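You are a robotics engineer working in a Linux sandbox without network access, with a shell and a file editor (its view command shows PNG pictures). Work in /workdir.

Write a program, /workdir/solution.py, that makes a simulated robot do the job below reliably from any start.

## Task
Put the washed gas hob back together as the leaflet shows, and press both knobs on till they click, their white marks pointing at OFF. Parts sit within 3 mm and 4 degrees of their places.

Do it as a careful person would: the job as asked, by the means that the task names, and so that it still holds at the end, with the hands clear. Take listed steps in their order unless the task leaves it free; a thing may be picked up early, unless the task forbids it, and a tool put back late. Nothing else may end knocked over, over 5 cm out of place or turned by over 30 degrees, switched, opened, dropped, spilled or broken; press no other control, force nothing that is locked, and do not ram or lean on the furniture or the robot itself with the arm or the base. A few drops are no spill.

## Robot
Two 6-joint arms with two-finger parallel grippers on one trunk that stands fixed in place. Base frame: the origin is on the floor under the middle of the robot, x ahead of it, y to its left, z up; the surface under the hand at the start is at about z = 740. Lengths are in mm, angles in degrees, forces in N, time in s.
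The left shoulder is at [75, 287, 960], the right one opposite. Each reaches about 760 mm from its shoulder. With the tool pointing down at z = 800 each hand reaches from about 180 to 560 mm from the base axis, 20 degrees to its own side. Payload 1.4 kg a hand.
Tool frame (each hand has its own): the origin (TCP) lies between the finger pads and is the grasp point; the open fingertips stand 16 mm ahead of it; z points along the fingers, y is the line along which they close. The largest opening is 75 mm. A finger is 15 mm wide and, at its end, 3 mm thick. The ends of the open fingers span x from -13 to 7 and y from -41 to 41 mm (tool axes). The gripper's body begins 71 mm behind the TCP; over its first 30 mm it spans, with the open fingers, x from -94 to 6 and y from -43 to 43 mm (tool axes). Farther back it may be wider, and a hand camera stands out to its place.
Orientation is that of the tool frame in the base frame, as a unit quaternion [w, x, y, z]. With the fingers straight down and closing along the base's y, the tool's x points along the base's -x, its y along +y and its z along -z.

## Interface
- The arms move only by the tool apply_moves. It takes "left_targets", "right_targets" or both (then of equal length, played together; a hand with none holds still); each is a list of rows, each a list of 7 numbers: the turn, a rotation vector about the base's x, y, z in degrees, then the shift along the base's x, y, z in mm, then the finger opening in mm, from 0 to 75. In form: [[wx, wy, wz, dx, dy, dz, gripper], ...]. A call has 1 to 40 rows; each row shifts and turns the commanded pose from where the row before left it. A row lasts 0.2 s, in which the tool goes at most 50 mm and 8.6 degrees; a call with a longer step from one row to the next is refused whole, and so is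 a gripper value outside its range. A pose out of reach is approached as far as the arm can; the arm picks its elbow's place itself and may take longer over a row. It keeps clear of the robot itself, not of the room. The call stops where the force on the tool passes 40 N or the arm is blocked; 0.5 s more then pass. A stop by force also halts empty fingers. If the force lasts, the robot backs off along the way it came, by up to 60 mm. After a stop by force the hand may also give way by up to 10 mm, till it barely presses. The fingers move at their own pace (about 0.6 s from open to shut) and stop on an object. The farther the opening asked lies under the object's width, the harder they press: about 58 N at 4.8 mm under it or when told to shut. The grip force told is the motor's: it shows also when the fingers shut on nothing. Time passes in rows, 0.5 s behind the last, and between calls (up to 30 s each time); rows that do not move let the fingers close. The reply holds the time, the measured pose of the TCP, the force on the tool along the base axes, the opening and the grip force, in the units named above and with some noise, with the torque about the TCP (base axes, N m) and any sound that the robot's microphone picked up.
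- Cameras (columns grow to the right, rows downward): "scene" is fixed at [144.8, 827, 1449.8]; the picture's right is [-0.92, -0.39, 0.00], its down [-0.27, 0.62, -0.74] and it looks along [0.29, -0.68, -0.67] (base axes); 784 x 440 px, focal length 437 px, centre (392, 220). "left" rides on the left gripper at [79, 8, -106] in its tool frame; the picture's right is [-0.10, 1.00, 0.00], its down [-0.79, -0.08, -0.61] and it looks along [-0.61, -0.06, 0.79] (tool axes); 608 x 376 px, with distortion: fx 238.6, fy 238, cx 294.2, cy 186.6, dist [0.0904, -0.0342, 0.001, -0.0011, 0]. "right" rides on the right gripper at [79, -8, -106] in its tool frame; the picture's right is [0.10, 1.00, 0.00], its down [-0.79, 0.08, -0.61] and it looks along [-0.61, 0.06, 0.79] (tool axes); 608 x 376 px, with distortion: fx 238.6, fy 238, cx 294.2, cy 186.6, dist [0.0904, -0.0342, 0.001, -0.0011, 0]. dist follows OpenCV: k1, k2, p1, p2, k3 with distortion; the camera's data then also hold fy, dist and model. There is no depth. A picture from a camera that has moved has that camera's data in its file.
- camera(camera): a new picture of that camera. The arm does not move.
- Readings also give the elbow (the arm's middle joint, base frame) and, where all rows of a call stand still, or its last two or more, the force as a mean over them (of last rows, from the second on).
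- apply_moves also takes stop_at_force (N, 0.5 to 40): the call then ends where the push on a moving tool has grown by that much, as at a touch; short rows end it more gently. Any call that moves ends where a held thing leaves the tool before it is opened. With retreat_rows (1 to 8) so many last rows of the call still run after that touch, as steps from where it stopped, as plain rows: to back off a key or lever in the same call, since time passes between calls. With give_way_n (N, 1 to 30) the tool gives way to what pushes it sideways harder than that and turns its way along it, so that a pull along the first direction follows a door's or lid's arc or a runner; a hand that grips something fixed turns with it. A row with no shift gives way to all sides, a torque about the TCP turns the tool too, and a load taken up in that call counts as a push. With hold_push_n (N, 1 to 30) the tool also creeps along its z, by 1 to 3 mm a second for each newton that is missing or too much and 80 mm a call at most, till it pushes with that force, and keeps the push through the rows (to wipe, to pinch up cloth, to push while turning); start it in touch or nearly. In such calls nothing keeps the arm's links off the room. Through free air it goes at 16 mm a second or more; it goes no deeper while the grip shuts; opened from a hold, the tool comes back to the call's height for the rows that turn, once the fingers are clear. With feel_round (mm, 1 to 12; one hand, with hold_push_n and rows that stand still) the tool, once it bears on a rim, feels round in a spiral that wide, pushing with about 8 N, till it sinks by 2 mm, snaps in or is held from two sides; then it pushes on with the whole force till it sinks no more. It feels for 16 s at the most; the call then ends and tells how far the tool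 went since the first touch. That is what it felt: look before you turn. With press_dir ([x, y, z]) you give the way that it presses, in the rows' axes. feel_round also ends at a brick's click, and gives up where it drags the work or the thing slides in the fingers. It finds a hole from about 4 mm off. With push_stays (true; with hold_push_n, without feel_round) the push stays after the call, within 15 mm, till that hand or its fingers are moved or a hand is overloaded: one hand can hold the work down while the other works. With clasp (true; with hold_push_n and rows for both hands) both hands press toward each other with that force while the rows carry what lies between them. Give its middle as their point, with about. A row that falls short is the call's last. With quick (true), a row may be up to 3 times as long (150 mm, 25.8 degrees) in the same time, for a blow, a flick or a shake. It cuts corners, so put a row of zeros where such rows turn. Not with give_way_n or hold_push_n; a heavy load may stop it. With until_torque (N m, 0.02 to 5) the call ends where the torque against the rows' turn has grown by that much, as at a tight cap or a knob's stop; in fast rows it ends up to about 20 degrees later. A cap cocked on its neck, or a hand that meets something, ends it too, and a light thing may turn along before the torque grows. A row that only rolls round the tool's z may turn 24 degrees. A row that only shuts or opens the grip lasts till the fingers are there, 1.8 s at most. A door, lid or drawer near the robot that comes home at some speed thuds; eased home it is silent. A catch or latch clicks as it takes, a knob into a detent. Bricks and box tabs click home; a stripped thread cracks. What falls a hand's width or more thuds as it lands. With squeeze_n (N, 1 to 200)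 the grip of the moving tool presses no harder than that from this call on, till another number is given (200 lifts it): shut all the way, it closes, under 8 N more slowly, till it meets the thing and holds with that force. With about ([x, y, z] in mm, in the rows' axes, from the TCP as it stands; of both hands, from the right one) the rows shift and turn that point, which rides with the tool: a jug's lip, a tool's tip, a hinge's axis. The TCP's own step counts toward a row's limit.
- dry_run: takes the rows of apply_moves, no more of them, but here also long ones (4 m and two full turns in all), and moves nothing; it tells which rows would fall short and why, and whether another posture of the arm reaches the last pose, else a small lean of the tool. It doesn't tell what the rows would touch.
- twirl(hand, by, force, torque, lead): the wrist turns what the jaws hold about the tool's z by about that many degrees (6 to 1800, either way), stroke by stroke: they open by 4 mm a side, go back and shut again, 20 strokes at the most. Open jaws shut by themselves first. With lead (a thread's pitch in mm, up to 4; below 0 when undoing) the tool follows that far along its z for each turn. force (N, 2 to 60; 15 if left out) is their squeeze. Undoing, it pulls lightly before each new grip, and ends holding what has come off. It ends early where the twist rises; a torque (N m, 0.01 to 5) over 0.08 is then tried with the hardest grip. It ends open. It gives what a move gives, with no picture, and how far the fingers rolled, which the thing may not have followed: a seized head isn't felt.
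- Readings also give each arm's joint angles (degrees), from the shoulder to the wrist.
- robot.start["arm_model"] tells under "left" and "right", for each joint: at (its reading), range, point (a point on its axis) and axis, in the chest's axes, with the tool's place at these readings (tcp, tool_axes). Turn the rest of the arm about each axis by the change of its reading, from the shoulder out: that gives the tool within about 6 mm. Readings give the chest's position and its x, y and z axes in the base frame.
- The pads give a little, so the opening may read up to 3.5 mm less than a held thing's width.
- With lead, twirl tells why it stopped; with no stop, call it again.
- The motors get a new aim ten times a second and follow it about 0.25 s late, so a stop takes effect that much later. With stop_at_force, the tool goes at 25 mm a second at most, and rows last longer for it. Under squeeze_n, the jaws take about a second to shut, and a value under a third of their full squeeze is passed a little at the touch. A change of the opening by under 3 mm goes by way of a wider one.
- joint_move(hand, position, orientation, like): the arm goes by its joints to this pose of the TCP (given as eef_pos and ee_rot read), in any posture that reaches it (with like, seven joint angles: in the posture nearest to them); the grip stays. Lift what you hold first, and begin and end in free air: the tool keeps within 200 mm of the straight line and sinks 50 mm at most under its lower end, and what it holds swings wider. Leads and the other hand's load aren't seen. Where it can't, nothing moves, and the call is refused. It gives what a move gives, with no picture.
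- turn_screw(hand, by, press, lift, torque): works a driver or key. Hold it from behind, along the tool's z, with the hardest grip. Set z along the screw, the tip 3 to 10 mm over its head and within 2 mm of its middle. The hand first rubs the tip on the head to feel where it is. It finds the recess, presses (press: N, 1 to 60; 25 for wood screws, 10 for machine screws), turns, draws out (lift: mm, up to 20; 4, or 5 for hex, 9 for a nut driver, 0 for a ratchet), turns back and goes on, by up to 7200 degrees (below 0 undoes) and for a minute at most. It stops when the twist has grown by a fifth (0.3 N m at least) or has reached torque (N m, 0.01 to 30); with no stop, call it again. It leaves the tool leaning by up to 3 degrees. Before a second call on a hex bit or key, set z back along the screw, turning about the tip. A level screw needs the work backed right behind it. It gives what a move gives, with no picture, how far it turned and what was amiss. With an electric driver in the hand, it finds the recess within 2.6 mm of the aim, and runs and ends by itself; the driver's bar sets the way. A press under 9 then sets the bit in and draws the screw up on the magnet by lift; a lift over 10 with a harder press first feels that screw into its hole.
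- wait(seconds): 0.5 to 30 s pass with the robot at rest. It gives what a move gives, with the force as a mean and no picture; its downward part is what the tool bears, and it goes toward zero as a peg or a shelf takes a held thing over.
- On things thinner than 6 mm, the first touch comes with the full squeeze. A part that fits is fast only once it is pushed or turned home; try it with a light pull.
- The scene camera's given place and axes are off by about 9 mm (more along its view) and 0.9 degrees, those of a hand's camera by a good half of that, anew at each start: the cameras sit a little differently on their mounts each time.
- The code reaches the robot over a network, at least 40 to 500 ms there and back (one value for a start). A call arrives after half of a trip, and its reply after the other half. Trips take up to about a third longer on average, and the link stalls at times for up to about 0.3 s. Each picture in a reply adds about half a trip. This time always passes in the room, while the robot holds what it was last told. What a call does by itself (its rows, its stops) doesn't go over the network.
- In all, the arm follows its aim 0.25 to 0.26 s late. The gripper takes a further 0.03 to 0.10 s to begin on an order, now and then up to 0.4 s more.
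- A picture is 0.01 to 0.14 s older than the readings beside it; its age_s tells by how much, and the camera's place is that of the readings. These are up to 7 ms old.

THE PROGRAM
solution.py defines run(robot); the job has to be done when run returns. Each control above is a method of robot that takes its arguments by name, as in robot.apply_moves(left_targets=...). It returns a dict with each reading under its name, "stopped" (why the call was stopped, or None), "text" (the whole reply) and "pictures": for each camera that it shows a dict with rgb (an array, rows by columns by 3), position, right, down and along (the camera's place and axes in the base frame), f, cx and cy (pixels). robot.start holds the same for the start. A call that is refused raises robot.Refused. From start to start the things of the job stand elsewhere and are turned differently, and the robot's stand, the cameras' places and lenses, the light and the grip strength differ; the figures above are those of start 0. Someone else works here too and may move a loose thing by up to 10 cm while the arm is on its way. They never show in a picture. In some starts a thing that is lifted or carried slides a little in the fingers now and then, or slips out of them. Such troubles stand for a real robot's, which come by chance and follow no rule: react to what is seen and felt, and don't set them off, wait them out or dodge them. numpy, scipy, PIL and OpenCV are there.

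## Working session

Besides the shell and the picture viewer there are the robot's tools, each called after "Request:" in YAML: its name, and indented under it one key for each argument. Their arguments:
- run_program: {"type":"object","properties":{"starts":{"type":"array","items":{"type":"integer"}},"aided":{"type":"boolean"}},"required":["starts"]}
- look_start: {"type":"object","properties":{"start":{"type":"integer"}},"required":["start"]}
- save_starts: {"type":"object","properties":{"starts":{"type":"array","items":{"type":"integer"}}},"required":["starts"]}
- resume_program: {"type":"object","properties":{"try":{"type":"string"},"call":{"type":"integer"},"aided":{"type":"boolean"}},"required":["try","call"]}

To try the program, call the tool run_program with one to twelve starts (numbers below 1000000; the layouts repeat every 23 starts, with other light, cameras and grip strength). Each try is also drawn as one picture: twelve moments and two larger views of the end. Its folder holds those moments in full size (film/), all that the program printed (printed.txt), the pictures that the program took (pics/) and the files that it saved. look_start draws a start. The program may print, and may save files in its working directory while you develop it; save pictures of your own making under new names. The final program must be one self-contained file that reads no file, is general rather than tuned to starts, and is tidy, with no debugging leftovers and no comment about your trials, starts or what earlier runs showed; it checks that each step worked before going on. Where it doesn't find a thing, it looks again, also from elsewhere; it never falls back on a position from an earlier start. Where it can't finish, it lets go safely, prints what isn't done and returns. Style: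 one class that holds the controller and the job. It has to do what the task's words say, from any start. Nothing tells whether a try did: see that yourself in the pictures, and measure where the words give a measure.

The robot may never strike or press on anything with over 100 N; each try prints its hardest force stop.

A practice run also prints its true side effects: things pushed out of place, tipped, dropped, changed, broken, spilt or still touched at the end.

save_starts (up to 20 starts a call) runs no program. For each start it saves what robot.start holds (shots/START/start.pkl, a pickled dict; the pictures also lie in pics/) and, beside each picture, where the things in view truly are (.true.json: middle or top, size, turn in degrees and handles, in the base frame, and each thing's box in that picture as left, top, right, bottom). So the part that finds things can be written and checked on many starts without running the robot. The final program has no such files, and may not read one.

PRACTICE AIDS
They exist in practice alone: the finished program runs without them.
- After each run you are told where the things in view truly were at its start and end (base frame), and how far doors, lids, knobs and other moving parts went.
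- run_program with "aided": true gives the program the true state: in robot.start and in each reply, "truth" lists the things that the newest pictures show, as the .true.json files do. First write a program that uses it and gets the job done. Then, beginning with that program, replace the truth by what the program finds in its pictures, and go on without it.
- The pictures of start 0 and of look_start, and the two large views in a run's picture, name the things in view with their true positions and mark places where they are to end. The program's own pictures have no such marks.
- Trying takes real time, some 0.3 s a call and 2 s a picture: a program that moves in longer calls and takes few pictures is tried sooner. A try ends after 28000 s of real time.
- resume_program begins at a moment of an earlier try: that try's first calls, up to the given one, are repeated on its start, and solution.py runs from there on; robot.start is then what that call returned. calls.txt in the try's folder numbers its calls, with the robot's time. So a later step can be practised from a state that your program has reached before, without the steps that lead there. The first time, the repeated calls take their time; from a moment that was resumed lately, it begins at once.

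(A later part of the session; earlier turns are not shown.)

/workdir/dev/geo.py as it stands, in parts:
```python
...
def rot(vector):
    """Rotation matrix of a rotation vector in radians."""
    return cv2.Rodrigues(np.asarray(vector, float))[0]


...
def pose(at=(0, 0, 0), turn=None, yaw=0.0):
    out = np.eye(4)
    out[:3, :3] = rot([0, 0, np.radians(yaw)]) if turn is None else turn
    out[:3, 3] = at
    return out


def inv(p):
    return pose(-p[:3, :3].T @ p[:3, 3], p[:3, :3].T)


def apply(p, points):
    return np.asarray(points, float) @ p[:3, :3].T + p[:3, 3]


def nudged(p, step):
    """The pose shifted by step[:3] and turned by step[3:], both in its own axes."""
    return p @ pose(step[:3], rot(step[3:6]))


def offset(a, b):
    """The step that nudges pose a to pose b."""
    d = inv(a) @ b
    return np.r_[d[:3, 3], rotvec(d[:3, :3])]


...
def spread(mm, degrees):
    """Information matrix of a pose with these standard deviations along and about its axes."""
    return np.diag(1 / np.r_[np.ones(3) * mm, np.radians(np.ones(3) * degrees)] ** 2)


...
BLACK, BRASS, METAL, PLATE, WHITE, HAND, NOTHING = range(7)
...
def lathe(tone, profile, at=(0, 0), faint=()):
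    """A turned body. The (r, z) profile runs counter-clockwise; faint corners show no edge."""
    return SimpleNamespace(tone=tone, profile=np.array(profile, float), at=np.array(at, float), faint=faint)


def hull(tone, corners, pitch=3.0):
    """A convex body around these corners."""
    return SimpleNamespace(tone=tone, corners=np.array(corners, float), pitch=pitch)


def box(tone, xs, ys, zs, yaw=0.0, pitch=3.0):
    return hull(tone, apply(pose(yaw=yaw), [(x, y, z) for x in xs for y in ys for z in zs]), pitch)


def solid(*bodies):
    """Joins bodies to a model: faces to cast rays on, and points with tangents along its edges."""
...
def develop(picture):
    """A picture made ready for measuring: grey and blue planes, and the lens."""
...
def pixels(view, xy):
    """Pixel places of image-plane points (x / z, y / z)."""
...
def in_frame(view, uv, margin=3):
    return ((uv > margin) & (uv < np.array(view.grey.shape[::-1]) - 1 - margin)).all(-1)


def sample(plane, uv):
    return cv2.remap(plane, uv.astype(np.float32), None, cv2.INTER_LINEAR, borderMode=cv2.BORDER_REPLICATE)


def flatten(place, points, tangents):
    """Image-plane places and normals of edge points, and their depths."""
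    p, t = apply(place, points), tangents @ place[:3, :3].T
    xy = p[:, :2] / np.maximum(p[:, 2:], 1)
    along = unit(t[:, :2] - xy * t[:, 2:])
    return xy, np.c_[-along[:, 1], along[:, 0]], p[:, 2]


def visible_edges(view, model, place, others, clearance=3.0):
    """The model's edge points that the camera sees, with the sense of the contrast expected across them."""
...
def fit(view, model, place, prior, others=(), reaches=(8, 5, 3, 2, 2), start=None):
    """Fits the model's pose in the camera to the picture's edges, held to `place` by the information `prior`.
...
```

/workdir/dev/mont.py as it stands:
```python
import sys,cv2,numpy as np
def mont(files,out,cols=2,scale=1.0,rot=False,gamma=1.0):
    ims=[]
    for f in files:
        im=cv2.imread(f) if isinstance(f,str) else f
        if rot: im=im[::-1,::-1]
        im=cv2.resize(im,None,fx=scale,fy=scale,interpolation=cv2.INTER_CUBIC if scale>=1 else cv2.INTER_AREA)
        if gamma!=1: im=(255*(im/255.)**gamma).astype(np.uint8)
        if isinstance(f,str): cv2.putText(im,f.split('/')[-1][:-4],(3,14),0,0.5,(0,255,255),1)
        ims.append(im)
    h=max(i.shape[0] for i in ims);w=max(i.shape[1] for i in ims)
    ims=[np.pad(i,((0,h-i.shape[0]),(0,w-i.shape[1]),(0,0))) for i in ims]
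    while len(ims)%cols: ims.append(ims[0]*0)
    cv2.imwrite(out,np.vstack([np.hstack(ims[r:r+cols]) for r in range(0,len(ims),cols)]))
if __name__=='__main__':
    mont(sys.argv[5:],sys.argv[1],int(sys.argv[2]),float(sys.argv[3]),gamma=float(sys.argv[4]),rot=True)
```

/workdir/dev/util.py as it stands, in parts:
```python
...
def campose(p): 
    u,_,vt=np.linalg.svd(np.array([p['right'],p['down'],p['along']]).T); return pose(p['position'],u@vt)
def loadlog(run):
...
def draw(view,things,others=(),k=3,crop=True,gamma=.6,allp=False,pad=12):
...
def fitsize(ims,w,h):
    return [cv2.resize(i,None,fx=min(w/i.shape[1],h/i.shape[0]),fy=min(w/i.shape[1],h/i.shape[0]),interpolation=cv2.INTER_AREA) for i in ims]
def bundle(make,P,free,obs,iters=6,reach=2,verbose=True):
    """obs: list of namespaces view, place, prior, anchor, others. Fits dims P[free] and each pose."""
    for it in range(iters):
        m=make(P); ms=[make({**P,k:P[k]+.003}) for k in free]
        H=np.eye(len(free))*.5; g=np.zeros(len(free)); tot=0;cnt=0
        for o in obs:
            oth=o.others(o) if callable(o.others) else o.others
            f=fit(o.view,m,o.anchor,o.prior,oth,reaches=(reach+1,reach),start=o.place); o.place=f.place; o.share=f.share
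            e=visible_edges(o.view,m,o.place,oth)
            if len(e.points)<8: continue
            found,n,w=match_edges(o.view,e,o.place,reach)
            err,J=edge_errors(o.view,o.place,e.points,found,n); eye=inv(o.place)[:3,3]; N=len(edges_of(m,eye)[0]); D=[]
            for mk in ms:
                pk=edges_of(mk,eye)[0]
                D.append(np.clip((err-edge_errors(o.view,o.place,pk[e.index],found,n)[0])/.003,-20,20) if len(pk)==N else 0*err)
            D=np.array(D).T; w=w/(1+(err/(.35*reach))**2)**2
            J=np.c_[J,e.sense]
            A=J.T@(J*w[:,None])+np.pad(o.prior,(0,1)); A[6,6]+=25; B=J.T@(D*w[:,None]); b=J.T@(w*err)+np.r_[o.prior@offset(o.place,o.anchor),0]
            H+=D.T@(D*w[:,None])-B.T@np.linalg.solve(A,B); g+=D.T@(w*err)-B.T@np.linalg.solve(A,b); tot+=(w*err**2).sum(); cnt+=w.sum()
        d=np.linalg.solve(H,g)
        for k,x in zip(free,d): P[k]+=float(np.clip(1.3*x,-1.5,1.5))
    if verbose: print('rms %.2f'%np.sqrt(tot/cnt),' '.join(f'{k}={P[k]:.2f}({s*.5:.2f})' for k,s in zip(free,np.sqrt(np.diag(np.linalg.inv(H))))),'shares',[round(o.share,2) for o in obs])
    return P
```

Request:
run_program:
  starts: [11,18]
  aided: true

```text
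start 11: the program ran to its end; ended at 181 s after 132 calls; force stops 0; side effects: none; picture: runs/006_start11/film.png
truly, at the start (base frame, mm): gas hob middle [572.0, 15.0, 776.0], turned -91.0 degrees; drip ring middle [444.0, 409.0, 748.0], turned -71.0 degrees; large burner crown middle [465.0, -311.0, 749.0], turned -87.0 degrees; large burner cap middle [542.0, 283.0, 748.0], turned -174.0 degrees; pan support middle [690.0, 327.0, 765.0], turned -83.0 degrees; knob bezel middle [406.0, 111.0, 744.0], turned -84.0 degrees; drip ring middle [400.0, -418.0, 748.0], turned 1.0 degrees; small burner crown middle [413.0, 258.0, 749.0], turned -26.0 degrees; small burner cap middle [389.0, -190.0, 748.0], turned -87.0 degrees; pan support middle [659.0, -365.0, 765.0], turned 95.0 degrees; knob bezel middle [381.0, -125.0, 744.0], turned -94.0 degrees; hob knob middle [363.0, -9.0, 755.0], turned 138.0 degrees; hob knob middle [565.0, -228.0, 755.0], turned -127.0 degrees; colander middle [280.0, 830.0, 953.0], turned 110.0 degrees
truly, at the end (base frame, mm): gas hob middle [572.0, 15.0, 776.0], turned -91.0 degrees; drip ring middle [444.0, 409.0, 748.0], turned -71.0 degrees; large burner crown middle [465.0, -311.0, 749.0], turned -87.0 degrees; large burner cap middle [542.0, 283.0, 748.0], turned -174.0 degrees; pan support middle [690.0, 327.0, 765.0], turned -83.0 degrees; knob bezel middle [406.0, 111.0, 744.0], turned -84.0 degrees; drip ring middle [400.0, -418.0, 748.0], turned 1.0 degrees; small burner crown middle [413.0, 258.0, 749.0], turned -26.0 degrees; small burner cap middle [389.0, -190.0, 748.0], turned -87.0 degrees; pan support middle [659.0, -365.0, 765.0], turned 95.0 degrees; knob bezel middle [381.0, -125.0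, 744.0], turned -94.0 degrees; hob knob middle [363.0, -9.0, 755.0], turned 138.0 degrees; hob knob middle [565.0, -228.0, 755.0], turned -127.0 degrees
[] t 137.7 0.91
cam 0.85 ['right'] None
right [542.67170674 -58.76430334 896.0577673 ] err [ 1.9 -1.5  3.8] [ 0.7 -0.8  0.1] F [-4.2, -3.2, 0.3] None [] t 141.0 0.98
cam 0.65 ['right'] None
right [473.04181087 -17.95653041 920.15463147] err [ 1.7 -3.4  0. ] [-0.1 -0.5 -0.1] F [-3.2, -3.4, -0.6] None [] t 143.1 0.59
cam 0.64 ['right'] None
right [506.67681875 -56.06983623 900.99367834] err [ 0.1 -0.   3.4] [ 0.2 -0.6 -0.3] F [-3.0, -1.2, -0.5] None [] t 145.8 0.78
cam 0.82 ['right'] None
right [ 472.95077961 -109.78055639  897.35222266] err [ 0.5  2.5 -4.3] [0.5 1.  0. ] F [2.8, 2.0, -0.1] None [] t 148.0 0.6
cam 0.62 ['right'] None
right [ 510.97973096 -107.4683478   898.86387511] err [-0.5 -0.6  3.5] [ 0.  -0.4 -0.3] F [-6.8, -2.1, -0.9] None [] t 150.6 0.72
cam 0.64 ['right'] None
right [ 579.85228385 -115.46979314  869.88461411] err [1.4 2.7 9.5] [ 0.6 -0.5  0.4] F [-0.2, 0.7, 0.3] None [] t 152.9 0.65
cam 0.6 ['right'] None
right [565.65349479 -85.1875914  864.66849945] err [ 2.5 -2.6 -5. ] [-0.2  0.9 -0.8] F [1.6, 0.2, -0.1] None [] t 155.0 0.62
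cam 0.76 ['right'] None
right [414.32050022  12.25242828 884.71129795] err [ 1.8 -2.9  2. ] [ 0.1 -0.5  0.3] F [-3.6, -3.5, -1.2] None [] t 157.7 0.77
cam 0.65 ['right'] None
right [579.35154591 -36.90978123 862.18359703] err [ 3.2  4.2 10. ] [ 1.5 -0.9  0.2] F [0.8, 0.6, 1.9] None [] t 160.5 0.83
cam 0.73 ['right'] None
right [453.56173221 -31.27451453 902.06130678] err [ 1.7 -3.9 -9.2] [-0.4  0.5 -1. ] F [-0.7, -0.7, -1.3] None [] t 163.5 0.88
cam 0.78 ['right'] None
right [ 444.95561496 -119.67192625  895.45473135] err [ 3.7  1.4 -4.3] [0.2 0.1 0.2] F [1.8, 1.5, -1.1] None [] t 166.3 0.91
cam 0.7 ['right'] None
right [ 419.77547647 -146.43358602  851.80884244] err [4.4 0.8 6.5] [ 0.2 -1.4 -0.5] F [0.4, 1.3, 1.8] None [] t 168.8 0.7
cam 0.69 ['right'] None
right [431.96679216 -56.1812439  867.82331484] err [ 1.9 -0.9 -4.7] [-0.2  0.8  0.2] F [2.0, 1.2, -0.3] None [] t 170.9 0.62
cam 0.68 ['right'] None
right [ 330. -330.  950.] err [ 2.   0.8 -6. ] [ 0.4  0.8 -0.6] F [-0.1, 0.5, -0.6] None [] t 174.2 0.98
cam 0.87 ['right'] None
right [ 330. -330.  950.] err [ 1.4  0.6 -5.1] [ 0.4  0.9 -0.4] F [-0.8, 0.4, -2.1] None [] t 176.1 0.59
cam 0.73 ['right'] None
right [ 330. -330.  950.] err [ 1.5  0.1 -4.6] [ 0.2  0.8 -0.4] F [0.1, -0.4, -0.3] None [] t 178.0 0.5
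cam 0.73 ['right'] None
right [ 330. -330.  950.] err [ 1.4 -0.2 -4.6] [ 0.3  0.7 -0.3] F [-0.2, 0.1, -2.0] None [] t 180.1 0.56
cam 0.65 ['right'] None

start 18: the program ran to its end; ended at 176 s after 132 calls; force stops 0; side effects: none; picture: runs/006_start18/film.png
truly, at the start (base frame, mm): gas hob middle [573.0, 0.0, 776.0], turned -84.0 degrees; drip ring middle [441.0, 419.0, 748.0], turned 17.0 degrees; large burner crown middle [376.0, -257.0, 749.0], turned 132.0 degrees; large burner cap middle [373.0, 202.0, 748.0], turned 92.0 degrees; pan support middle [669.0, 365.0, 765.0], turned 122.0 degrees; knob bezel middle [365.0, 84.0, 744.0], turned -101.0 degrees; drip ring middle [499.0, -409.0, 748.0], turned 147.0 degrees; small burner crown middle [502.0, 307.0, 749.0], turned 176.0 degrees; small burner cap middle [358.0, -152.0, 748.0], turned -77.0 degrees; pan support middle [761.0, -345.0, 765.0], turned 62.0 degrees; knob bezel middle [363.0, -85.0, 744.0], turned -94.0 degrees; hob knob middle [384.0, 4.0, 755.0], turned -47.0 degrees; hob knob middle [552.0, -285.0, 755.0], turned -81.0 degrees; colander middle [280.0, 830.0, 953.0], turned 110.0 degrees
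truly, at the end (base frame, mm): gas hob middle [573.0, 0.0, 776.0], turned -84.0 degrees; drip ring middle [441.0, 419.0, 748.0], turned 17.0 degrees; large burner crown middle [376.0, -257.0, 749.0], turned 132.0 degrees; large burner cap middle [373.0, 202.0, 748.0], turned 92.0 degrees; pan support middle [669.0, 365.0, 765.0], turned 122.0 degrees; knob bezel middle [365.0, 84.0, 744.0], turned -101.0 degrees; drip ring middle [499.0, -409.0, 748.0], turned 147.0 degrees; small burner crown middle [502.0, 307.0, 749.0], turned 176.0 degrees; small burner cap middle [358.0, -152.0, 748.0], turned -77.0 degrees; pan support middle [761.0, -345.0, 765.0], turned 62.0 degrees; knob bezel middle [363.0, -85.0, 744.0], turned -94.0 degrees; hob knob middle [384.0, 4.0, 755.0], turned -47.0 degrees; hob knob middle [552.0, -285.0, 755.0], turned -81.0 degrees
[] t 134.5 0.78
cam 0.84 ['right'] None
right [542.67170674 -58.76430334 896.0577673 ] err [ 0.4 -1.6 -1.1] [0.5 0.2 0.3] F [-2.5, -2.1, -0.7] None [] t 137.8 0.98
cam 0.68 ['right'] None
right [473.04181087 -17.95653041 920.15463147] err [ 2.  -4.1 -1.7] [-0.2 -0.1 -0.1] F [-4.7, -4.4, -1.5] None [] t 139.8 0.57
cam 0.72 ['right'] None
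right [506.67681875 -56.06983623 900.99367834] err [-0.1 -0.   2.3] [ 0.2 -0.7 -0.2] F [-5.3, -2.6, -1.1] None [] t 142.4 0.76
cam 0.8 ['right'] None
right [ 472.95077961 -109.78055639  897.35222266] err [-0.6  1.7 -5.3] [0.2 1.3 0.1] F [2.4, 1.3, 0.4] None [] t 144.5 0.57
cam 0.72 ['right'] None
right [ 510.97973096 -107.4683478   898.86387511] err [-0.4  0.5  2.6] [ 0.  -0.4 -0.3] F [-6.0, -1.6, -2.3] None [] t 146.9 0.7
cam 0.69 ['right'] None
right [ 579.85228385 -115.46979314  869.88461411] err [1.3 2.7 5.3] [ 0.7 -0.3  0.6] F [-4.0, -0.9, 0.8] None [] t 149.2 0.67
cam 0.62 ['right'] None
right [565.65349479 -85.1875914  864.66849945] err [ 3.3 -2.9 -6.6] [-0.4  0.7 -0.6] F [3.8, 1.6, -0.3] None [] t 151.2 0.58
cam 0.82 ['right'] None
right [414.32050022  12.25242828 884.71129795] err [ 2.3 -3.1  3.6] [ 0.3 -0.8 -0.1] F [-3.7, -3.9, -1.2] None [] t 153.8 0.78
cam 0.65 ['right'] None
right [579.35154591 -36.90978123 862.18359703] err [ 1.6  4.9 10.9] [ 1.1 -0.7  0.3] F [-1.1, 0.8, 0.9] None [] t 156.7 0.83
cam 0.67 ['right'] None
right [453.56173221 -31.27451453 902.06130678] err [ 1.1 -4.2 -8.3] [-0.7  0.5 -0.8] F [1.5, 0.8, -1.8] None [] t 159.5 0.85
cam 0.85 ['right'] None
right [ 444.95561496 -119.67192625  895.45473135] err [ 3.4  2.7 -4.4] [0.2 0.1 0.4] F [3.7, 1.2, 1.1] None [] t 162.4 0.81
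cam 0.66 ['right'] None
right [ 419.77547647 -146.43358602  851.80884244] err [4.2 1.4 4.1] [-0.1 -1.3 -0.2] F [-0.3, 0.0, -0.3] None [] t 164.8 0.71
cam 0.69 ['right'] None
right [431.96679216 -56.1812439  867.82331484] err [ 0.  -2.6 -4.5] [-0.3  1.3  0.1] F [2.4, 0.9, 0.6] None [] t 166.9 0.59
cam 0.69 ['right'] None
right [ 330. -330.  950.] err [ 1.   2.2 -6.4] [ 0.3  0.8 -0.3] F [-0.3, 0.4, -2.5] None [] t 170.1 0.96
cam 0.79 ['right'] None
right [ 330. -330.  950.] err [ 1.   2.2 -6.3] [ 0.3  0.8 -0.3] F [-0.7, 0.1, -1.7] None [] t 171.9 0.5
cam 0.67 ['right'] None
right [ 330. -330.  950.] err [ 1.1  2.1 -6.2] [ 0.3  0.8 -0.3] F [-0.1, 0.5, -0.7] None [] t 173.8 0.52
cam 0.62 ['right'] None
right [ 330. -330.  950.] err [ 1.2  2.  -6.1] [ 0.3  0.8 -0.3] F [-0.8, -0.8, -0.9] None [] t 175.8 0.59
cam 0.71 ['right'] None
```

```bash
cd /workdir; sed -i 's/^        print(h,p,.err.*$//; s/; print(.cam.,round(time.time()-t,2),list(r\[.pictures.\]),r.get(.t.))//' solution.py; python3 dev/mont.py /tmp/a.png 2 1.3 0.55 $(ls runs/006_start11/pics/*right.png | sed -n '2,5p')
```

```text
(no output)
```

View /tmp/a.png

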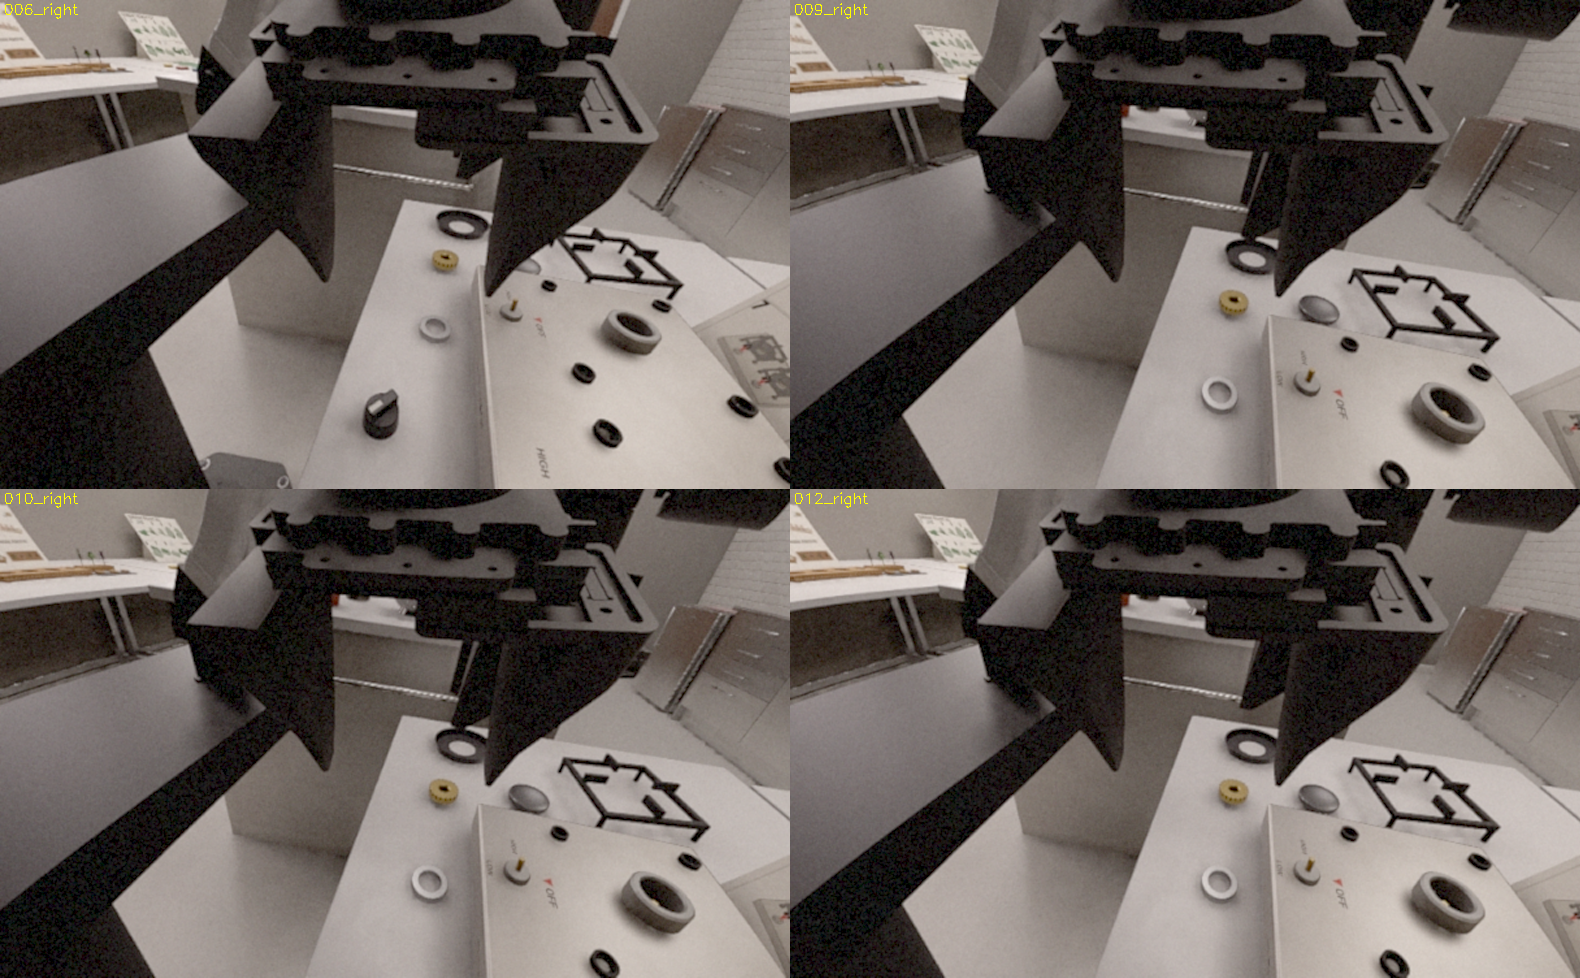

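```bash
cd /workdir; cat > dev/fitfinger.py <<'E'
import sys; sys.path.insert(0,'/workdir/dev')
from util import *
P=dict(X=6.,xt=-3.,zt=17.,yt=2.2,z1=-9.,y1=6.,z2=-44.,y2=23.,y3=24.,xb=-50.,yb=2.5,xm=-6.,zm=16.)
def fingers(P,w):
    B=[]
    for s in(1,-1):
        X=P['X']; f=lambda L:[(x,s*(y+w/2),z) for x,y,z in L]
        B.append(hull(HAND,f([(X,0,P['zt']),(X,P['yt'],P['zt']),(P['xm'],0,P['zt']-1),(X,P['y1'],P['z1']),(X,0,P['z1']),(-20,1,0)])))
        B.append(hull(HAND,f([(P['xm'],0,P['zt']-1),(X,P['y1'],P['z1']),(X,0,P['z1']),(X,P['y2'],P['z2']),(X,P['y3'],-57),(X,3,-57),(P['xb'],P['yb'],-21),(-66,3,-36),(-66,3,-57)])))
    return solid(*B)
BODY=solid(box(HAND,(-94,7),(-66,66),(-100,-55),pitch=500/6))
if __name__=='__main__':
    obs=[]
    for run in('006_start11','006_start18'):
        A=loadlog(run)
        for h in('left','right'):
            L=[o for o in A if o.hand==h]
            o=L[-1]; rgb=np.percentile([x.pic['rgb'] for x in L if x.width>74],70,axis=0)
            obs.append(SimpleNamespace(view=develop({**o.pic,'rgb':rgb}),place=inv(o.cam)@o.tool))
    for s in range(25):
        d=pickle.load(open(f'/workdir/shots/{s}/start.pkl','rb'))
        for h in('left','right'):
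            tool=pose(d[h+'_eef_pos'],Rotation.from_quat(np.roll(d[h+'_ee_rot'],-1)).as_matrix())
            obs.append(SimpleNamespace(view=develop(d['pictures'][h]),place=inv(campose(d['pictures'][h]))@tool))
    for o in obs:
        o.anchor=o.place.copy(); 
        # prior about the camera's own origin
        c=inv(o.place); Ad=np.array([offset(c,inv(nudged(o.place,e*1e-5)))/1e-5 for e in np.eye(6)]).T
        o.prior=Ad.T@spread(3,.3)@Ad
        o.place=fit(o.view,fingers(P,75),o.place,o.prior,[(BODY,o.place)],reaches=(16,10,6,4,3)).place
        o.others=lambda o:[(BODY,o.place)]
    bundle(lambda P:fingers(P,75),P,['zt','yt','z1','y1','z2','y2','y3','xb','yb','xm'],obs,iters=6)
    E=np.array([offset(inv(o.anchor),inv(o.place)) for o in obs if o.share>.6]); E[:,3:]*=57.3
    T=np.array([inv(o.place)[:3,3]-inv(o.anchor)[:3,3] for o in obs if o.share>.6])
    print(len(E),E.mean(0).round(2),E.std(0).round(2),'in tool axes',T.mean(0).round(2),T.std(0).round(2))
    mont(fitsize([draw(o.view,[(fingers(P,75),o.place)],[(BODY,o.place)]) for o in obs[:4]],800,330),'/tmp/a.png',2)
E
time python3 dev/fitfinger.py
```

```text
rms 0.28 zt=18.45(0.18) yt=2.60(0.05) z1=-8.81(0.23) y1=7.44(0.06) z2=-44.39(0.21) y2=22.36(0.07) y3=24.15(0.11) xb=-48.50(0.71) yb=2.29(0.71) xm=-6.13(0.09) shares [np.float64(0.88), np.float64(0.91), np.float64(0.86), np.float64(0.89), np.float64(0.81), np.float64(0.48), np.float64(0.91), np.float64(0.77), np.float64(0.8), np.float64(0.41), np.float64(0.87), np.float64(0.77), np.float64(0.81), np.float64(0.75), np.float64(0.88), np.float64(0.38), np.float64(0.81), np.float64(0.86), np.float64(0.82), np.float64(0.84), np.float64(0.65), np.float64(0.76), np.float64(0.84), np.float64(0.55), np.float64(0.76), np.float64(0.89), np.float64(0.89), np.float64(0.85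), np.float64(0.82), np.float64(0.81), np.float64(0.91), np.float64(0.23), np.float64(0.9), np.float64(0.78), np.float64(0.41), np.float64(0.29), np.float64(0.88), np.float64(0.82), np.float64(0.75), np.float64(0.14), np.float64(0.85), np.float64(0.8), np.float64(0.39), np.float64(0.86), np.float64(0.88), np.float64(0.36), np.float64(0.85), np.float64(0.78), np.float64(0.88), np.float64(0.35), np.float64(0.81), np.float64(0.31), np.float64(0.36), np.float64(0.76)]
41 [ 0.4  -0.66  1.31  0.04  0.02  0.03] [2.4  2.93 3.98 0.08 0.1  0.17] in tool axes [-0.22  0.45  1.44] [3.45 2.39 3.55]
real	0m8.397s
user	0m7.775s
sys	0m0.771s
```

View /tmp/a.png

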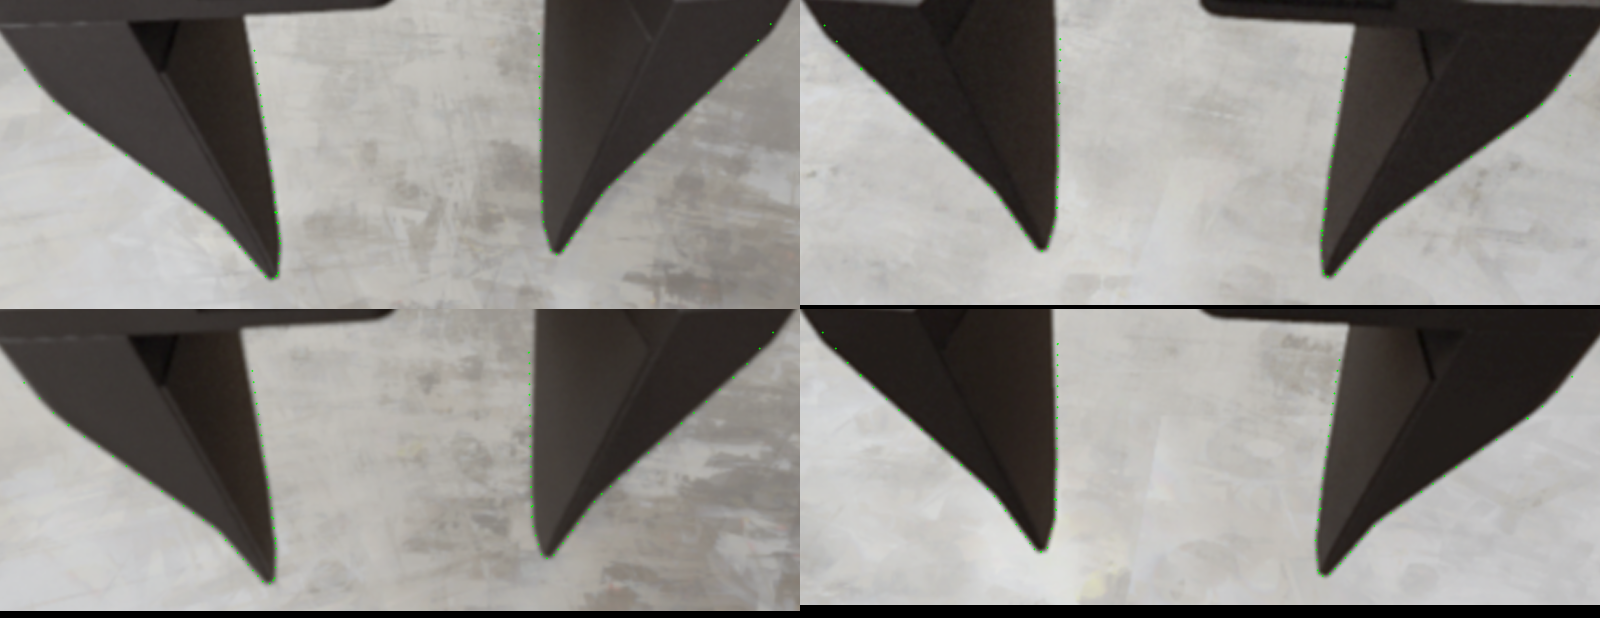

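```bash
cd /workdir; sed -i 's/\[round(o.share,2) for o in obs\]/" ".join("%.2f"%o.share for o in obs[:30])/' dev/util.py
cat > dev/fitfinger2.py <<'E'
import sys; sys.path.insert(0,'/workdir/dev')
from fitfinger import *
P.update(zt=18.45,yt=2.6,z1=-8.8,y1=7.44,z2=-44.4,y2=22.36,y3=24.15,xb=-48.5,yb=1.5,xm=-6.13)
for run in('006_start11','006_start18','004_start17'):
    A=loadlog(run)
    for h in('left','right'):
        L=[o for o in A if o.hand==h]; L=L[-4:] if '006' in run else L[-3:]
        if len(L)<3: continue
        anchor=inv(L[0].cam)@L[0].tool;c=inv(anchor); Ad=np.array([offset(c,inv(nudged(anchor,e*1e-5)))/1e-5 for e in np.eye(6)]).T; prior=Ad.T@spread(4,.2)@Ad
        for o in L:
            f=fit(o.view,fingers(P,o.width),anchor,prior,[(BODY,anchor)],reaches=(16,10,6,4,3,2)); print(run,h,o.width,(inv(f.place)[:3,3]-c[:3,3]).round(1),round(f.share,2),np.sqrt(np.diag(np.linalg.inv(f.info+prior)))[:3].round(2))
E
python3 dev/fitfinger2.py
cat > dev/fithob.py <<'E'
import sys; sys.path.insert(0,'/workdir/dev')
from util import *
import fitfinger
from fitfinger import fingers,BODY
FP=fitfinger.P; FP.update(zt=18.45,yt=2.6,z1=-8.8,y1=7.44,z2=-44.4,y2=22.36,y3=24.15,xb=-48.5,yb=1.5,xm=-6.13)
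P=dict(H=45.,W=190.,D=122.5,bx=95.,by=38.,s=67.,sr=10.,si=6.5,sh=6.,br=23.,bh=18.,bl=16.,bs=12.,ky=-88.,kr=13.,kt=12.,kh=6.,pr=3.,ph=73.,ty=-57.,bc=1.5)
def hob(P):
    H=P['H']; B=[box(PLATE,(-P['W'],P['W']),(-P['D'],P['D']),(0,H),pitch=9.1)]
    for sg,bore in((-1,P['bl']),(1,P['bs'])):
        x=sg*P['bx']; t=H+P['bh']
        B.append(lathe(METAL,[(P['br'],H),(P['br'],t-P['bc']),(P['br']-P['bc'],t),(bore+1,t),(bore,t-1),(bore,H)],(x,P['by']),faint=(2,3,5)))
        B.append(lathe(METAL,[(P['kr'],H),(P['kt'],H+P['kh']),(0,H+P['kh'])],(x,P['ky'])))
        B.append(lathe(BRASS,[(P['pr'],H+P['kh']),(P['pr'],P['ph']),(0,P['ph'])],(x,P['ky'])))
        for a in(-1,1):
            for b in(-1,1):
                B.append(lathe(BLACK,[(P['sr'],H),(P['sr'],H+P['sh']),(P['si'],H+P['sh']),(P['si'],H)],(x+a*P['s'],P['by']+b*P['s'])))
    return solid(*B)
def Adj(place):
    c=inv(place); return np.array([offset(c,inv(nudged(place,e*1e-5)))/1e-5 for e in np.eye(6)]).T
def mount(L):
    o=L[-1]; rgb=np.percentile([x.pic['rgb'] for x in L if x.width>74],70,axis=0); a=inv(o.cam)@o.tool; Ad=Adj(a)
    return fit(develop({**o.pic,'rgb':rgb}),fingers(FP,75),a,Ad.T@spread(4,.2)@Ad,[(BODY,a)],reaches=(16,10,6,4,3,2)).place
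def hand(o): return [(fingers(FP,o.width),o.mount),(BODY,o.mount)]
def search(view,m,place,others,span=30):
    # coarse search over camera turns
    e=visible_edges(view,m,place,others)
    if len(e.points)<20: return place
    dark=cv2.GaussianBlur(view.grey,(0,0),2); gx,gy=cv2.Sobel(dark,5,1,0),cv2.Sobel(dark,5,0,1)
    best=[]
    for roll in(-4,-2,0,2,4):
        p=pose(turn=rot([0,0,np.radians(roll)]))@place
        xy,n,_=flatten(p,e.points,e.tangents); k=e.sense!=0; xy,n,s=xy[k],n[k],e.sense[k]
        g=np.arange(-span,span+1,2.); D=np.stack(np.meshgrid(g,g),-1).reshape(-1,2)/view.f[0]
        uv=pixels(view,xy[None]+D[:,None]+xy[None]*(D@xy.T)[...,None])
        sc=np.tanh((sample(gx,uv)*n[:,0]+sample(gy,uv)*n[:,1])*s/40).sum(1); i=sc.argmax()
        best.append((sc[i],pose(turn=rot([-D[i,1],D[i,0],0]))@p))
    return max(best,key=lambda b:b[0])[1]
def gethob(runs,P):
    obs=[]; m=hob(P)
    for run,hp in runs:
        A=loadlog(run)
        for h in('left','right'):
            L=[o for o in A if o.hand==h]; M=mount(L)
            for o in L:
                o.mount=M; o.run=run; o.hp=hp; o.anchor=M@inv(o.tool)@hp; o.others=hand(o); Ad=Adj(o.anchor); o.prior=Ad.T@spread(15,5)@Ad
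                f=fit(o.view,m,o.anchor,o.prior,o.others,reaches=(10,7,5,3,3,2),start=search(o.view,m,o.anchor,o.others)); o.place=f.place; o.share=f.share; o.count=f.count;o.info=f.info
                obs.append(o)
    return obs
RUNS=[('006_start11',pose((572,15,740),yaw=-91)),('006_start18',pose((573,0,740),yaw=-84)),('005_start17',pose((418,102,740),yaw=-84)),('004_start17',pose((418,102,740),yaw=-84))]
if __name__=='__main__':
    obs=gethob(RUNS,P); print(np.histogram([o.share for o in obs],10,(0,1))[0])
    good=[o for o in obs if o.share>.35 and o.count>90]; print(len(good),len(obs))
    bundle(hob,P,[k for k in P if k not in('ty','W','bc')],good[::2],iters=5,reach=3)
    bundle(hob,P,[k for k in P if k not in('ty','W','bc')],good[::2],iters=4,reach=2)
    pickle.dump(P,open('/workdir/dev/hobP.pkl','wb'))
    mont([draw(o.view,[(hob(P),o.place)],o.others,k=3,crop=False)[400:,200:-200] for o in good[::2][-6:-4]],'/tmp/a.png',1)
E
time python3 dev/fithob.py
```

```text
006_start11 left 49.9 [ 0.9 -2.3 -0.2] 0.81 [0.31 0.13 0.82]
006_start11 left 24.8 [ 0.4 -2.4  0.3] 0.9 [0.55 0.12 1.16]
006_start11 left 0.0 [ 1.8 -2.2  0.8] 0.74 [1.26 0.17 1.9 ]
006_start11 left 74.8 [ 1.4 -2.3 -1.4] 0.84 [0.18 0.13 0.65]
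006_start11 right 49.9 [-1.7  0.6 -2.9] 0.83 [0.21 0.12 0.36]
006_start11 right 25.1 [-1.6  0.6 -3.4] 0.91 [0.6  0.15 1.29]
006_start11 right 0.0 [-1.1  0.6 -2. ] 0.74 [1.16 0.19 1.86]
006_start11 right 75.0 [-1.2  0.6 -3.8] 0.68 [0.2  0.16 0.49]
006_start18 left 50.1 [-4.7  0.4  2.2] 0.74 [0.3  0.14 0.85]
006_start18 left 24.9 [-4.7  0.6  2.2] 0.84 [0.49 0.12 1.14]
006_start18 left 0.0 [-1.1  0.9 -1.1] 0.7 [1.77 0.28 2.82]
006_start18 left 74.8 [-4.5  0.5  1.9] 0.79 [0.17 0.13 0.64]
006_start18 right 50.1 [-3.2  1.4 -1.6] 0.83 [0.19 0.11 0.41]
006_start18 right 24.9 [-3.7  1.5 -1.1] 0.87 [0.54 0.12 1.24]
006_start18 right 0.0 [-1.6  1.3 -1.9] 0.69 [1.33 0.16 2.17]
006_start18 right 75.0 [-3.2  1.4 -1.7] 0.78 [0.15 0.12 0.32]
004_start17 left 75.0 [ 2.2  3.4 -2.2] 0.75 [0.22 0.13 0.72]
004_start17 left 0.0 [1.4 3.3 0.2] 0.72 [1.27 0.23 1.96]
004_start17 left 30.0 [ 1.   3.3 -1. ] 0.8 [0.61 0.14 1.28]
[10  0  3  3  1  2 67 72  5  0]
140 163
rms 0.32 H=40.15(0.09) D=122.18(0.04) bx=94.63(0.02) by=36.41(0.03) s=67.16(0.01) sr=9.50(0.01) si=5.24(0.03) sh=6.61(0.02) br=24.34(0.01) bh=19.36(0.02) bl=16.49(0.02) bs=11.77(0.03) ky=-87.71(0.04) kr=12.67(0.02) kt=11.43(0.02) kh=7.14(0.03) pr=3.05(0.01) ph=66.54(0.11) shares 0.92 0.86 0.87 0.85 0.84 0.89 0.88 0.81 0.91 0.87 0.88 0.85 0.82 0.82 0.86 0.86 0.90 0.86 0.81 0.89 0.97 0.88 0.93 0.89 0.86 0.91 0.96 0.85 0.87 0.89
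rms 0.27 H=39.80(0.09) D=122.27(0.04) bx=94.64(0.02) by=36.55(0.04) s=67.16(0.01) sr=9.50(0.01) si=5.13(0.03) sh=6.60(0.02) br=24.35(0.01) bh=19.34(0.02) bl=16.41(0.03) bs=11.70(0.04) ky=-87.60(0.04) kr=12.65(0.02) kt=11.25(0.02) kh=7.03(0.03) pr=3.04(0.01) ph=65.55(0.12) shares 0.93 0.88 0.88 0.87 0.85 0.90 0.88 0.82 0.92 0.88 0.88 0.85 0.81 0.82 0.86 0.86 0.91 0.87 0.84 0.91 0.96 0.89 0.93 0.89 0.86 0.91 0.96 0.86 0.88 0.89
real	1m7.926s
user	1m23.295s
sys	0m0.962s
```

View /tmp/a.png

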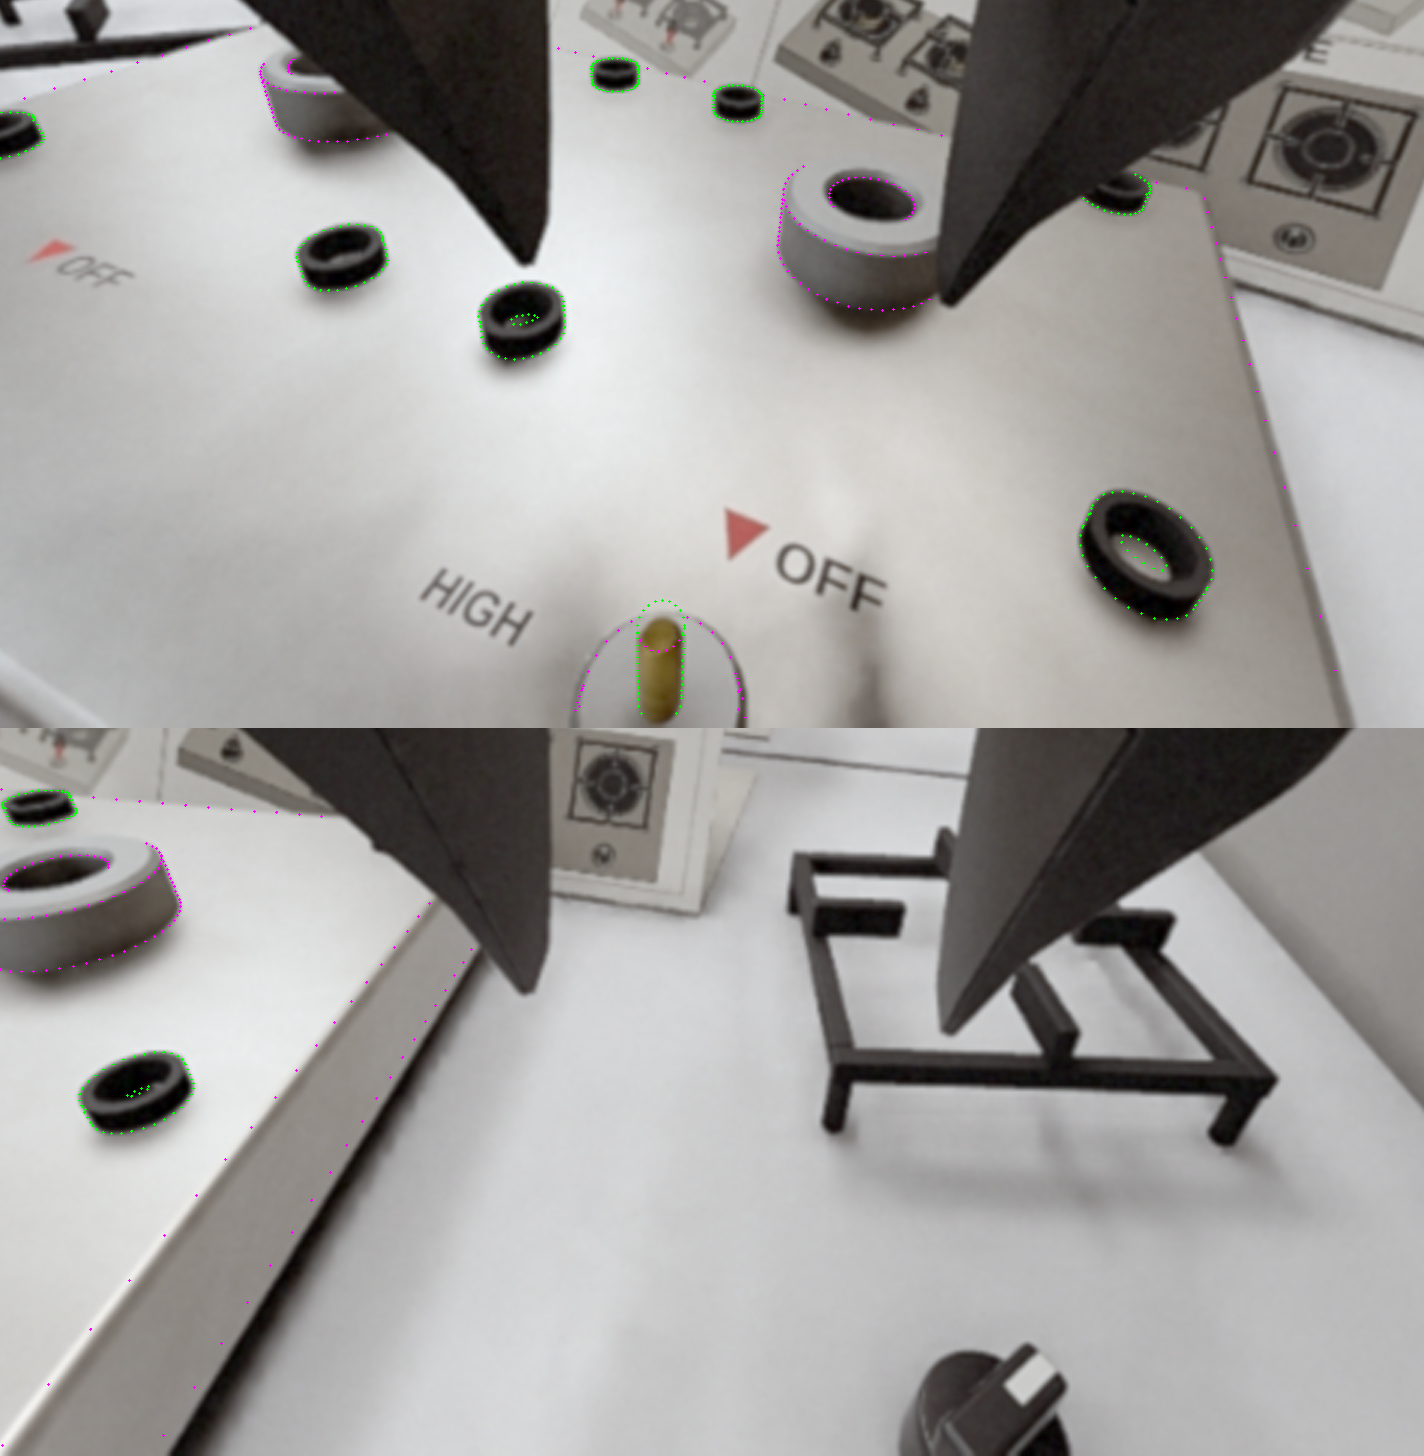

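```bash
cd /workdir; cat > dev/fithob2.py <<'E'
import sys; sys.path.insert(0,'/workdir/dev')
from fithob import *
P.update(pickle.load(open('/workdir/dev/hobP.pkl','rb'))); P['ph']=62.5
obs=gethob(RUNS,P); good=[o for o in obs if o.share>.6 and o.count>90]
bundle(hob,P,[k for k in P if k not in('ty','bx','bc')],good[::2],iters=4,reach=2)
m=hob(P)
for o in good:
    f=fit(o.view,m,o.anchor,o.prior,o.others,reaches=(3,2,2),start=o.place); o.place=f.place; o.info=f.info
pickle.dump(P,open('/workdir/dev/hobP.pkl','wb'))
for o in good: o.others=None; o.view=None; o.pic['rgb']=o.pic['rgb']
pickle.dump(good,open('/workdir/dev/good.pkl','wb'))
E
python3 dev/fithob2.py
cat > dev/parts.py <<'E'
import sys; sys.path.insert(0,'/workdir/dev')
from fithob import *
def ring(P): return solid(lathe(BLACK,[(P['ri'],0),(P['rf'],0),(P['rb'],P['zb']),(P['ro'],P['h']),(P['rt'],P['h']),(P['rt']-2,P['zb']+2),(P['ri'],P['zi']),(P['ri'],0)]))
def crown(P): return solid(lathe(BRASS,[(P['ri'],0),(P['rs'],0),(P['rs'],P['zs']),(P['ro'],P['zs']),(P['ro'],P['ze']),(P['rt'],P['h']),(P['ri'],P['h']-1),(P['ri'],0)],faint=(2,5)))
def cap(P): return solid(lathe(BLACK,[(0,0),(P['rs'],0),(P['rs'],P['zs']),(P['ro'],P['zs']),(P['ro'],P['ze']),(P['ro']*.6,P['h']-.7),(0,P['h'])],faint=(2,)))
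def bezel(P): return solid(lathe(METAL,[(P['rb'],0),(P['ro'],0),(P['ro'],P['ze']),(P['ri'],P['h']),(P['rb'],0)]))
def knob(P): return solid(lathe(BLACK,[(0,0),(P['ro'],0),(P['rt'],P['ze']),(0,P['ze'])]),box(BLACK,(-P['w'],P['w']),(P['y0'],P['y1']),(P['ze'],P['h']),pitch=1.5),box(WHITE,(-P['mw'],P['mw']),(P['m0'],P['m1']),(P['h']-.2,P['h']+.3),pitch=1.2))
def support(P):
    B=[]
    for k in range(4):
        B+=[box(BLACK,(-P['o'],P['o']),(P['i'],P['o']),(P['z0'],P['z1']),90*k,pitch=4),box(BLACK,(-P['fw'],P['fw']),(P['f0'],P['f1']),(P['fz'],P['h']),90*k),
            lathe(BLACK,[(0,0),(P['fr']-1.5,0),(P['fr'],2),(P['fr'],P['z0'])],apply(pose(yaw=90*k),(P['s'],P['s'],0))[:2],faint=(3,))]
    return solid(*B)
PARTS={'drip ring':(ring,dict(ri=26.,rf=34.,rb=53.,zb=4.,ro=56.,rt=53.,h=16.,zi=2.)),
 'large burner crown':(crown,dict(ri=13.,rs=16.,zs=9.,ro=29.,ze=17.,rt=14.,h=19.)),
 'small burner crown':(crown,dict(ri=9.,rs=11.,zs=9.,ro=22.,ze=17.,rt=10.,h=19.)),
 'large burner cap':(cap,dict(rs=12.,zs=7.,ro=29.5,ze=14.,h=16.5)),
 'small burner cap':(cap,dict(rs=8.,zs=7.,ro=22.5,ze=14.,h=16.5)),
 'knob bezel':(bezel,dict(rb=13.,ro=20.,ze=7.,ri=14.,h=9.)),
 'hob knob':(knob,dict(ro=16.,rt=15.,ze=18.,w=5.,y0=-15.,y1=18.,h=29.,mw=2.5,m0=5.,m1=17.)),
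 'pan support':(support,dict(o=70.,i=63.,z0=28.,z1=36.,fw=2.5,f0=35.,f1=70.,fz=36.,h=50.,fr=4.,s=66.5))}
def load():
    good=pickle.load(open('/workdir/dev/good.pkl','rb'))
    for o in good: o.view=develop(o.pic)
    return good
E
cat > /tmp/t.py <<'E'
import sys; sys.path.insert(0,'/workdir/dev')
from parts import *
good=load(); HP=pickle.load(open('/workdir/dev/hobP.pkl','rb')); HM=hob(HP)
ims=[]
for name,(mk,P) in PARTS.items():
    R=[]
    for o in good:
        for t in o.truth or []:
            if t['name']!=name: continue
            w=pose((*t['centre'][:2],740),yaw=t['yaw']-(90 if name=='hob knob' else 0)); p=o.place@inv(o.hp)@w; m=mk(P); oth=hand(o)+[(HM,o.place)]
            e=visible_edges(o.view,m,p,oth); e0=visible_edges(o.view,m,p,[])
            if len(e.points)<40 or len(e.points)<.8*len(e0.points) or not in_frame(o.view,pixels(o.view,p[:2,3]/p[2,3]),25): continue
            f=fit(o.view,m,p,spread(8,(.3,.3,5)),oth,reaches=(10,7,5,3,3,2))
            R.append((p[2,3],f.share,offset(p,f.place),o,p,f.place))
    R.sort(key=lambda r:r[0]); G=[r for r in R if r[1]>.5]
    print(name,len(R),len(G),np.median([r[2][:3] for r in G],0).round(1) if G else '',np.round([r[0] for r in R[:3]]))
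    ims+=[draw(r[3].view,[(mk(P),r[5])],hand(r[3]),k=5) for r in R[:1]]
mont(fitsize(ims,400,330),'/tmp/a.png',4)
E
python3 /tmp/t.py
```

```text
rms 0.27 H=39.60(0.09) W=190.16(0.04) D=122.22(0.04) by=36.72(0.03) s=67.16(0.01) sr=9.48(0.01) si=5.17(0.03) sh=6.54(0.02) br=24.36(0.01) bh=19.35(0.02) bl=16.46(0.03) bs=11.75(0.04) ky=-87.41(0.04) kr=12.65(0.02) kt=11.25(0.02) kh=7.05(0.03) pr=3.04(0.01) ph=61.69(0.10) shares 0.93 0.91 0.90 0.90 0.86 0.90 0.89 0.85 0.93 0.89 0.91 0.88 0.85 0.90 0.86 0.90 0.90 0.93 0.87 0.94 0.89 0.93 0.90 0.91 0.94 0.90 0.90 0.87 0.93 0.93
drip ring 49 48 [-2.3  1.3 -9.7] [173. 220. 243.]
large burner crown 28 27 [ 0.6  0.7 -5.3] [102. 143. 200.]
small burner crown 38 35 [-0.7 -0.6 -4.6] [165. 197. 203.]
large burner cap 36 30 [ 1.2  1.2 -8.2] [167. 172. 181.]
small burner cap 25 20 [ 3.2 -1.1 -8.4] [151. 193. 195.]
knob bezel 81 53 [-1.7 -1.5 -3.4] [201. 203. 205.]
hob knob 69 9 [-1.8 -2.3 -4.7] [162. 193. 198.]
pan support 59 59 [ -1.3  -1.8 -11.8] [196. 217. 237.]
```

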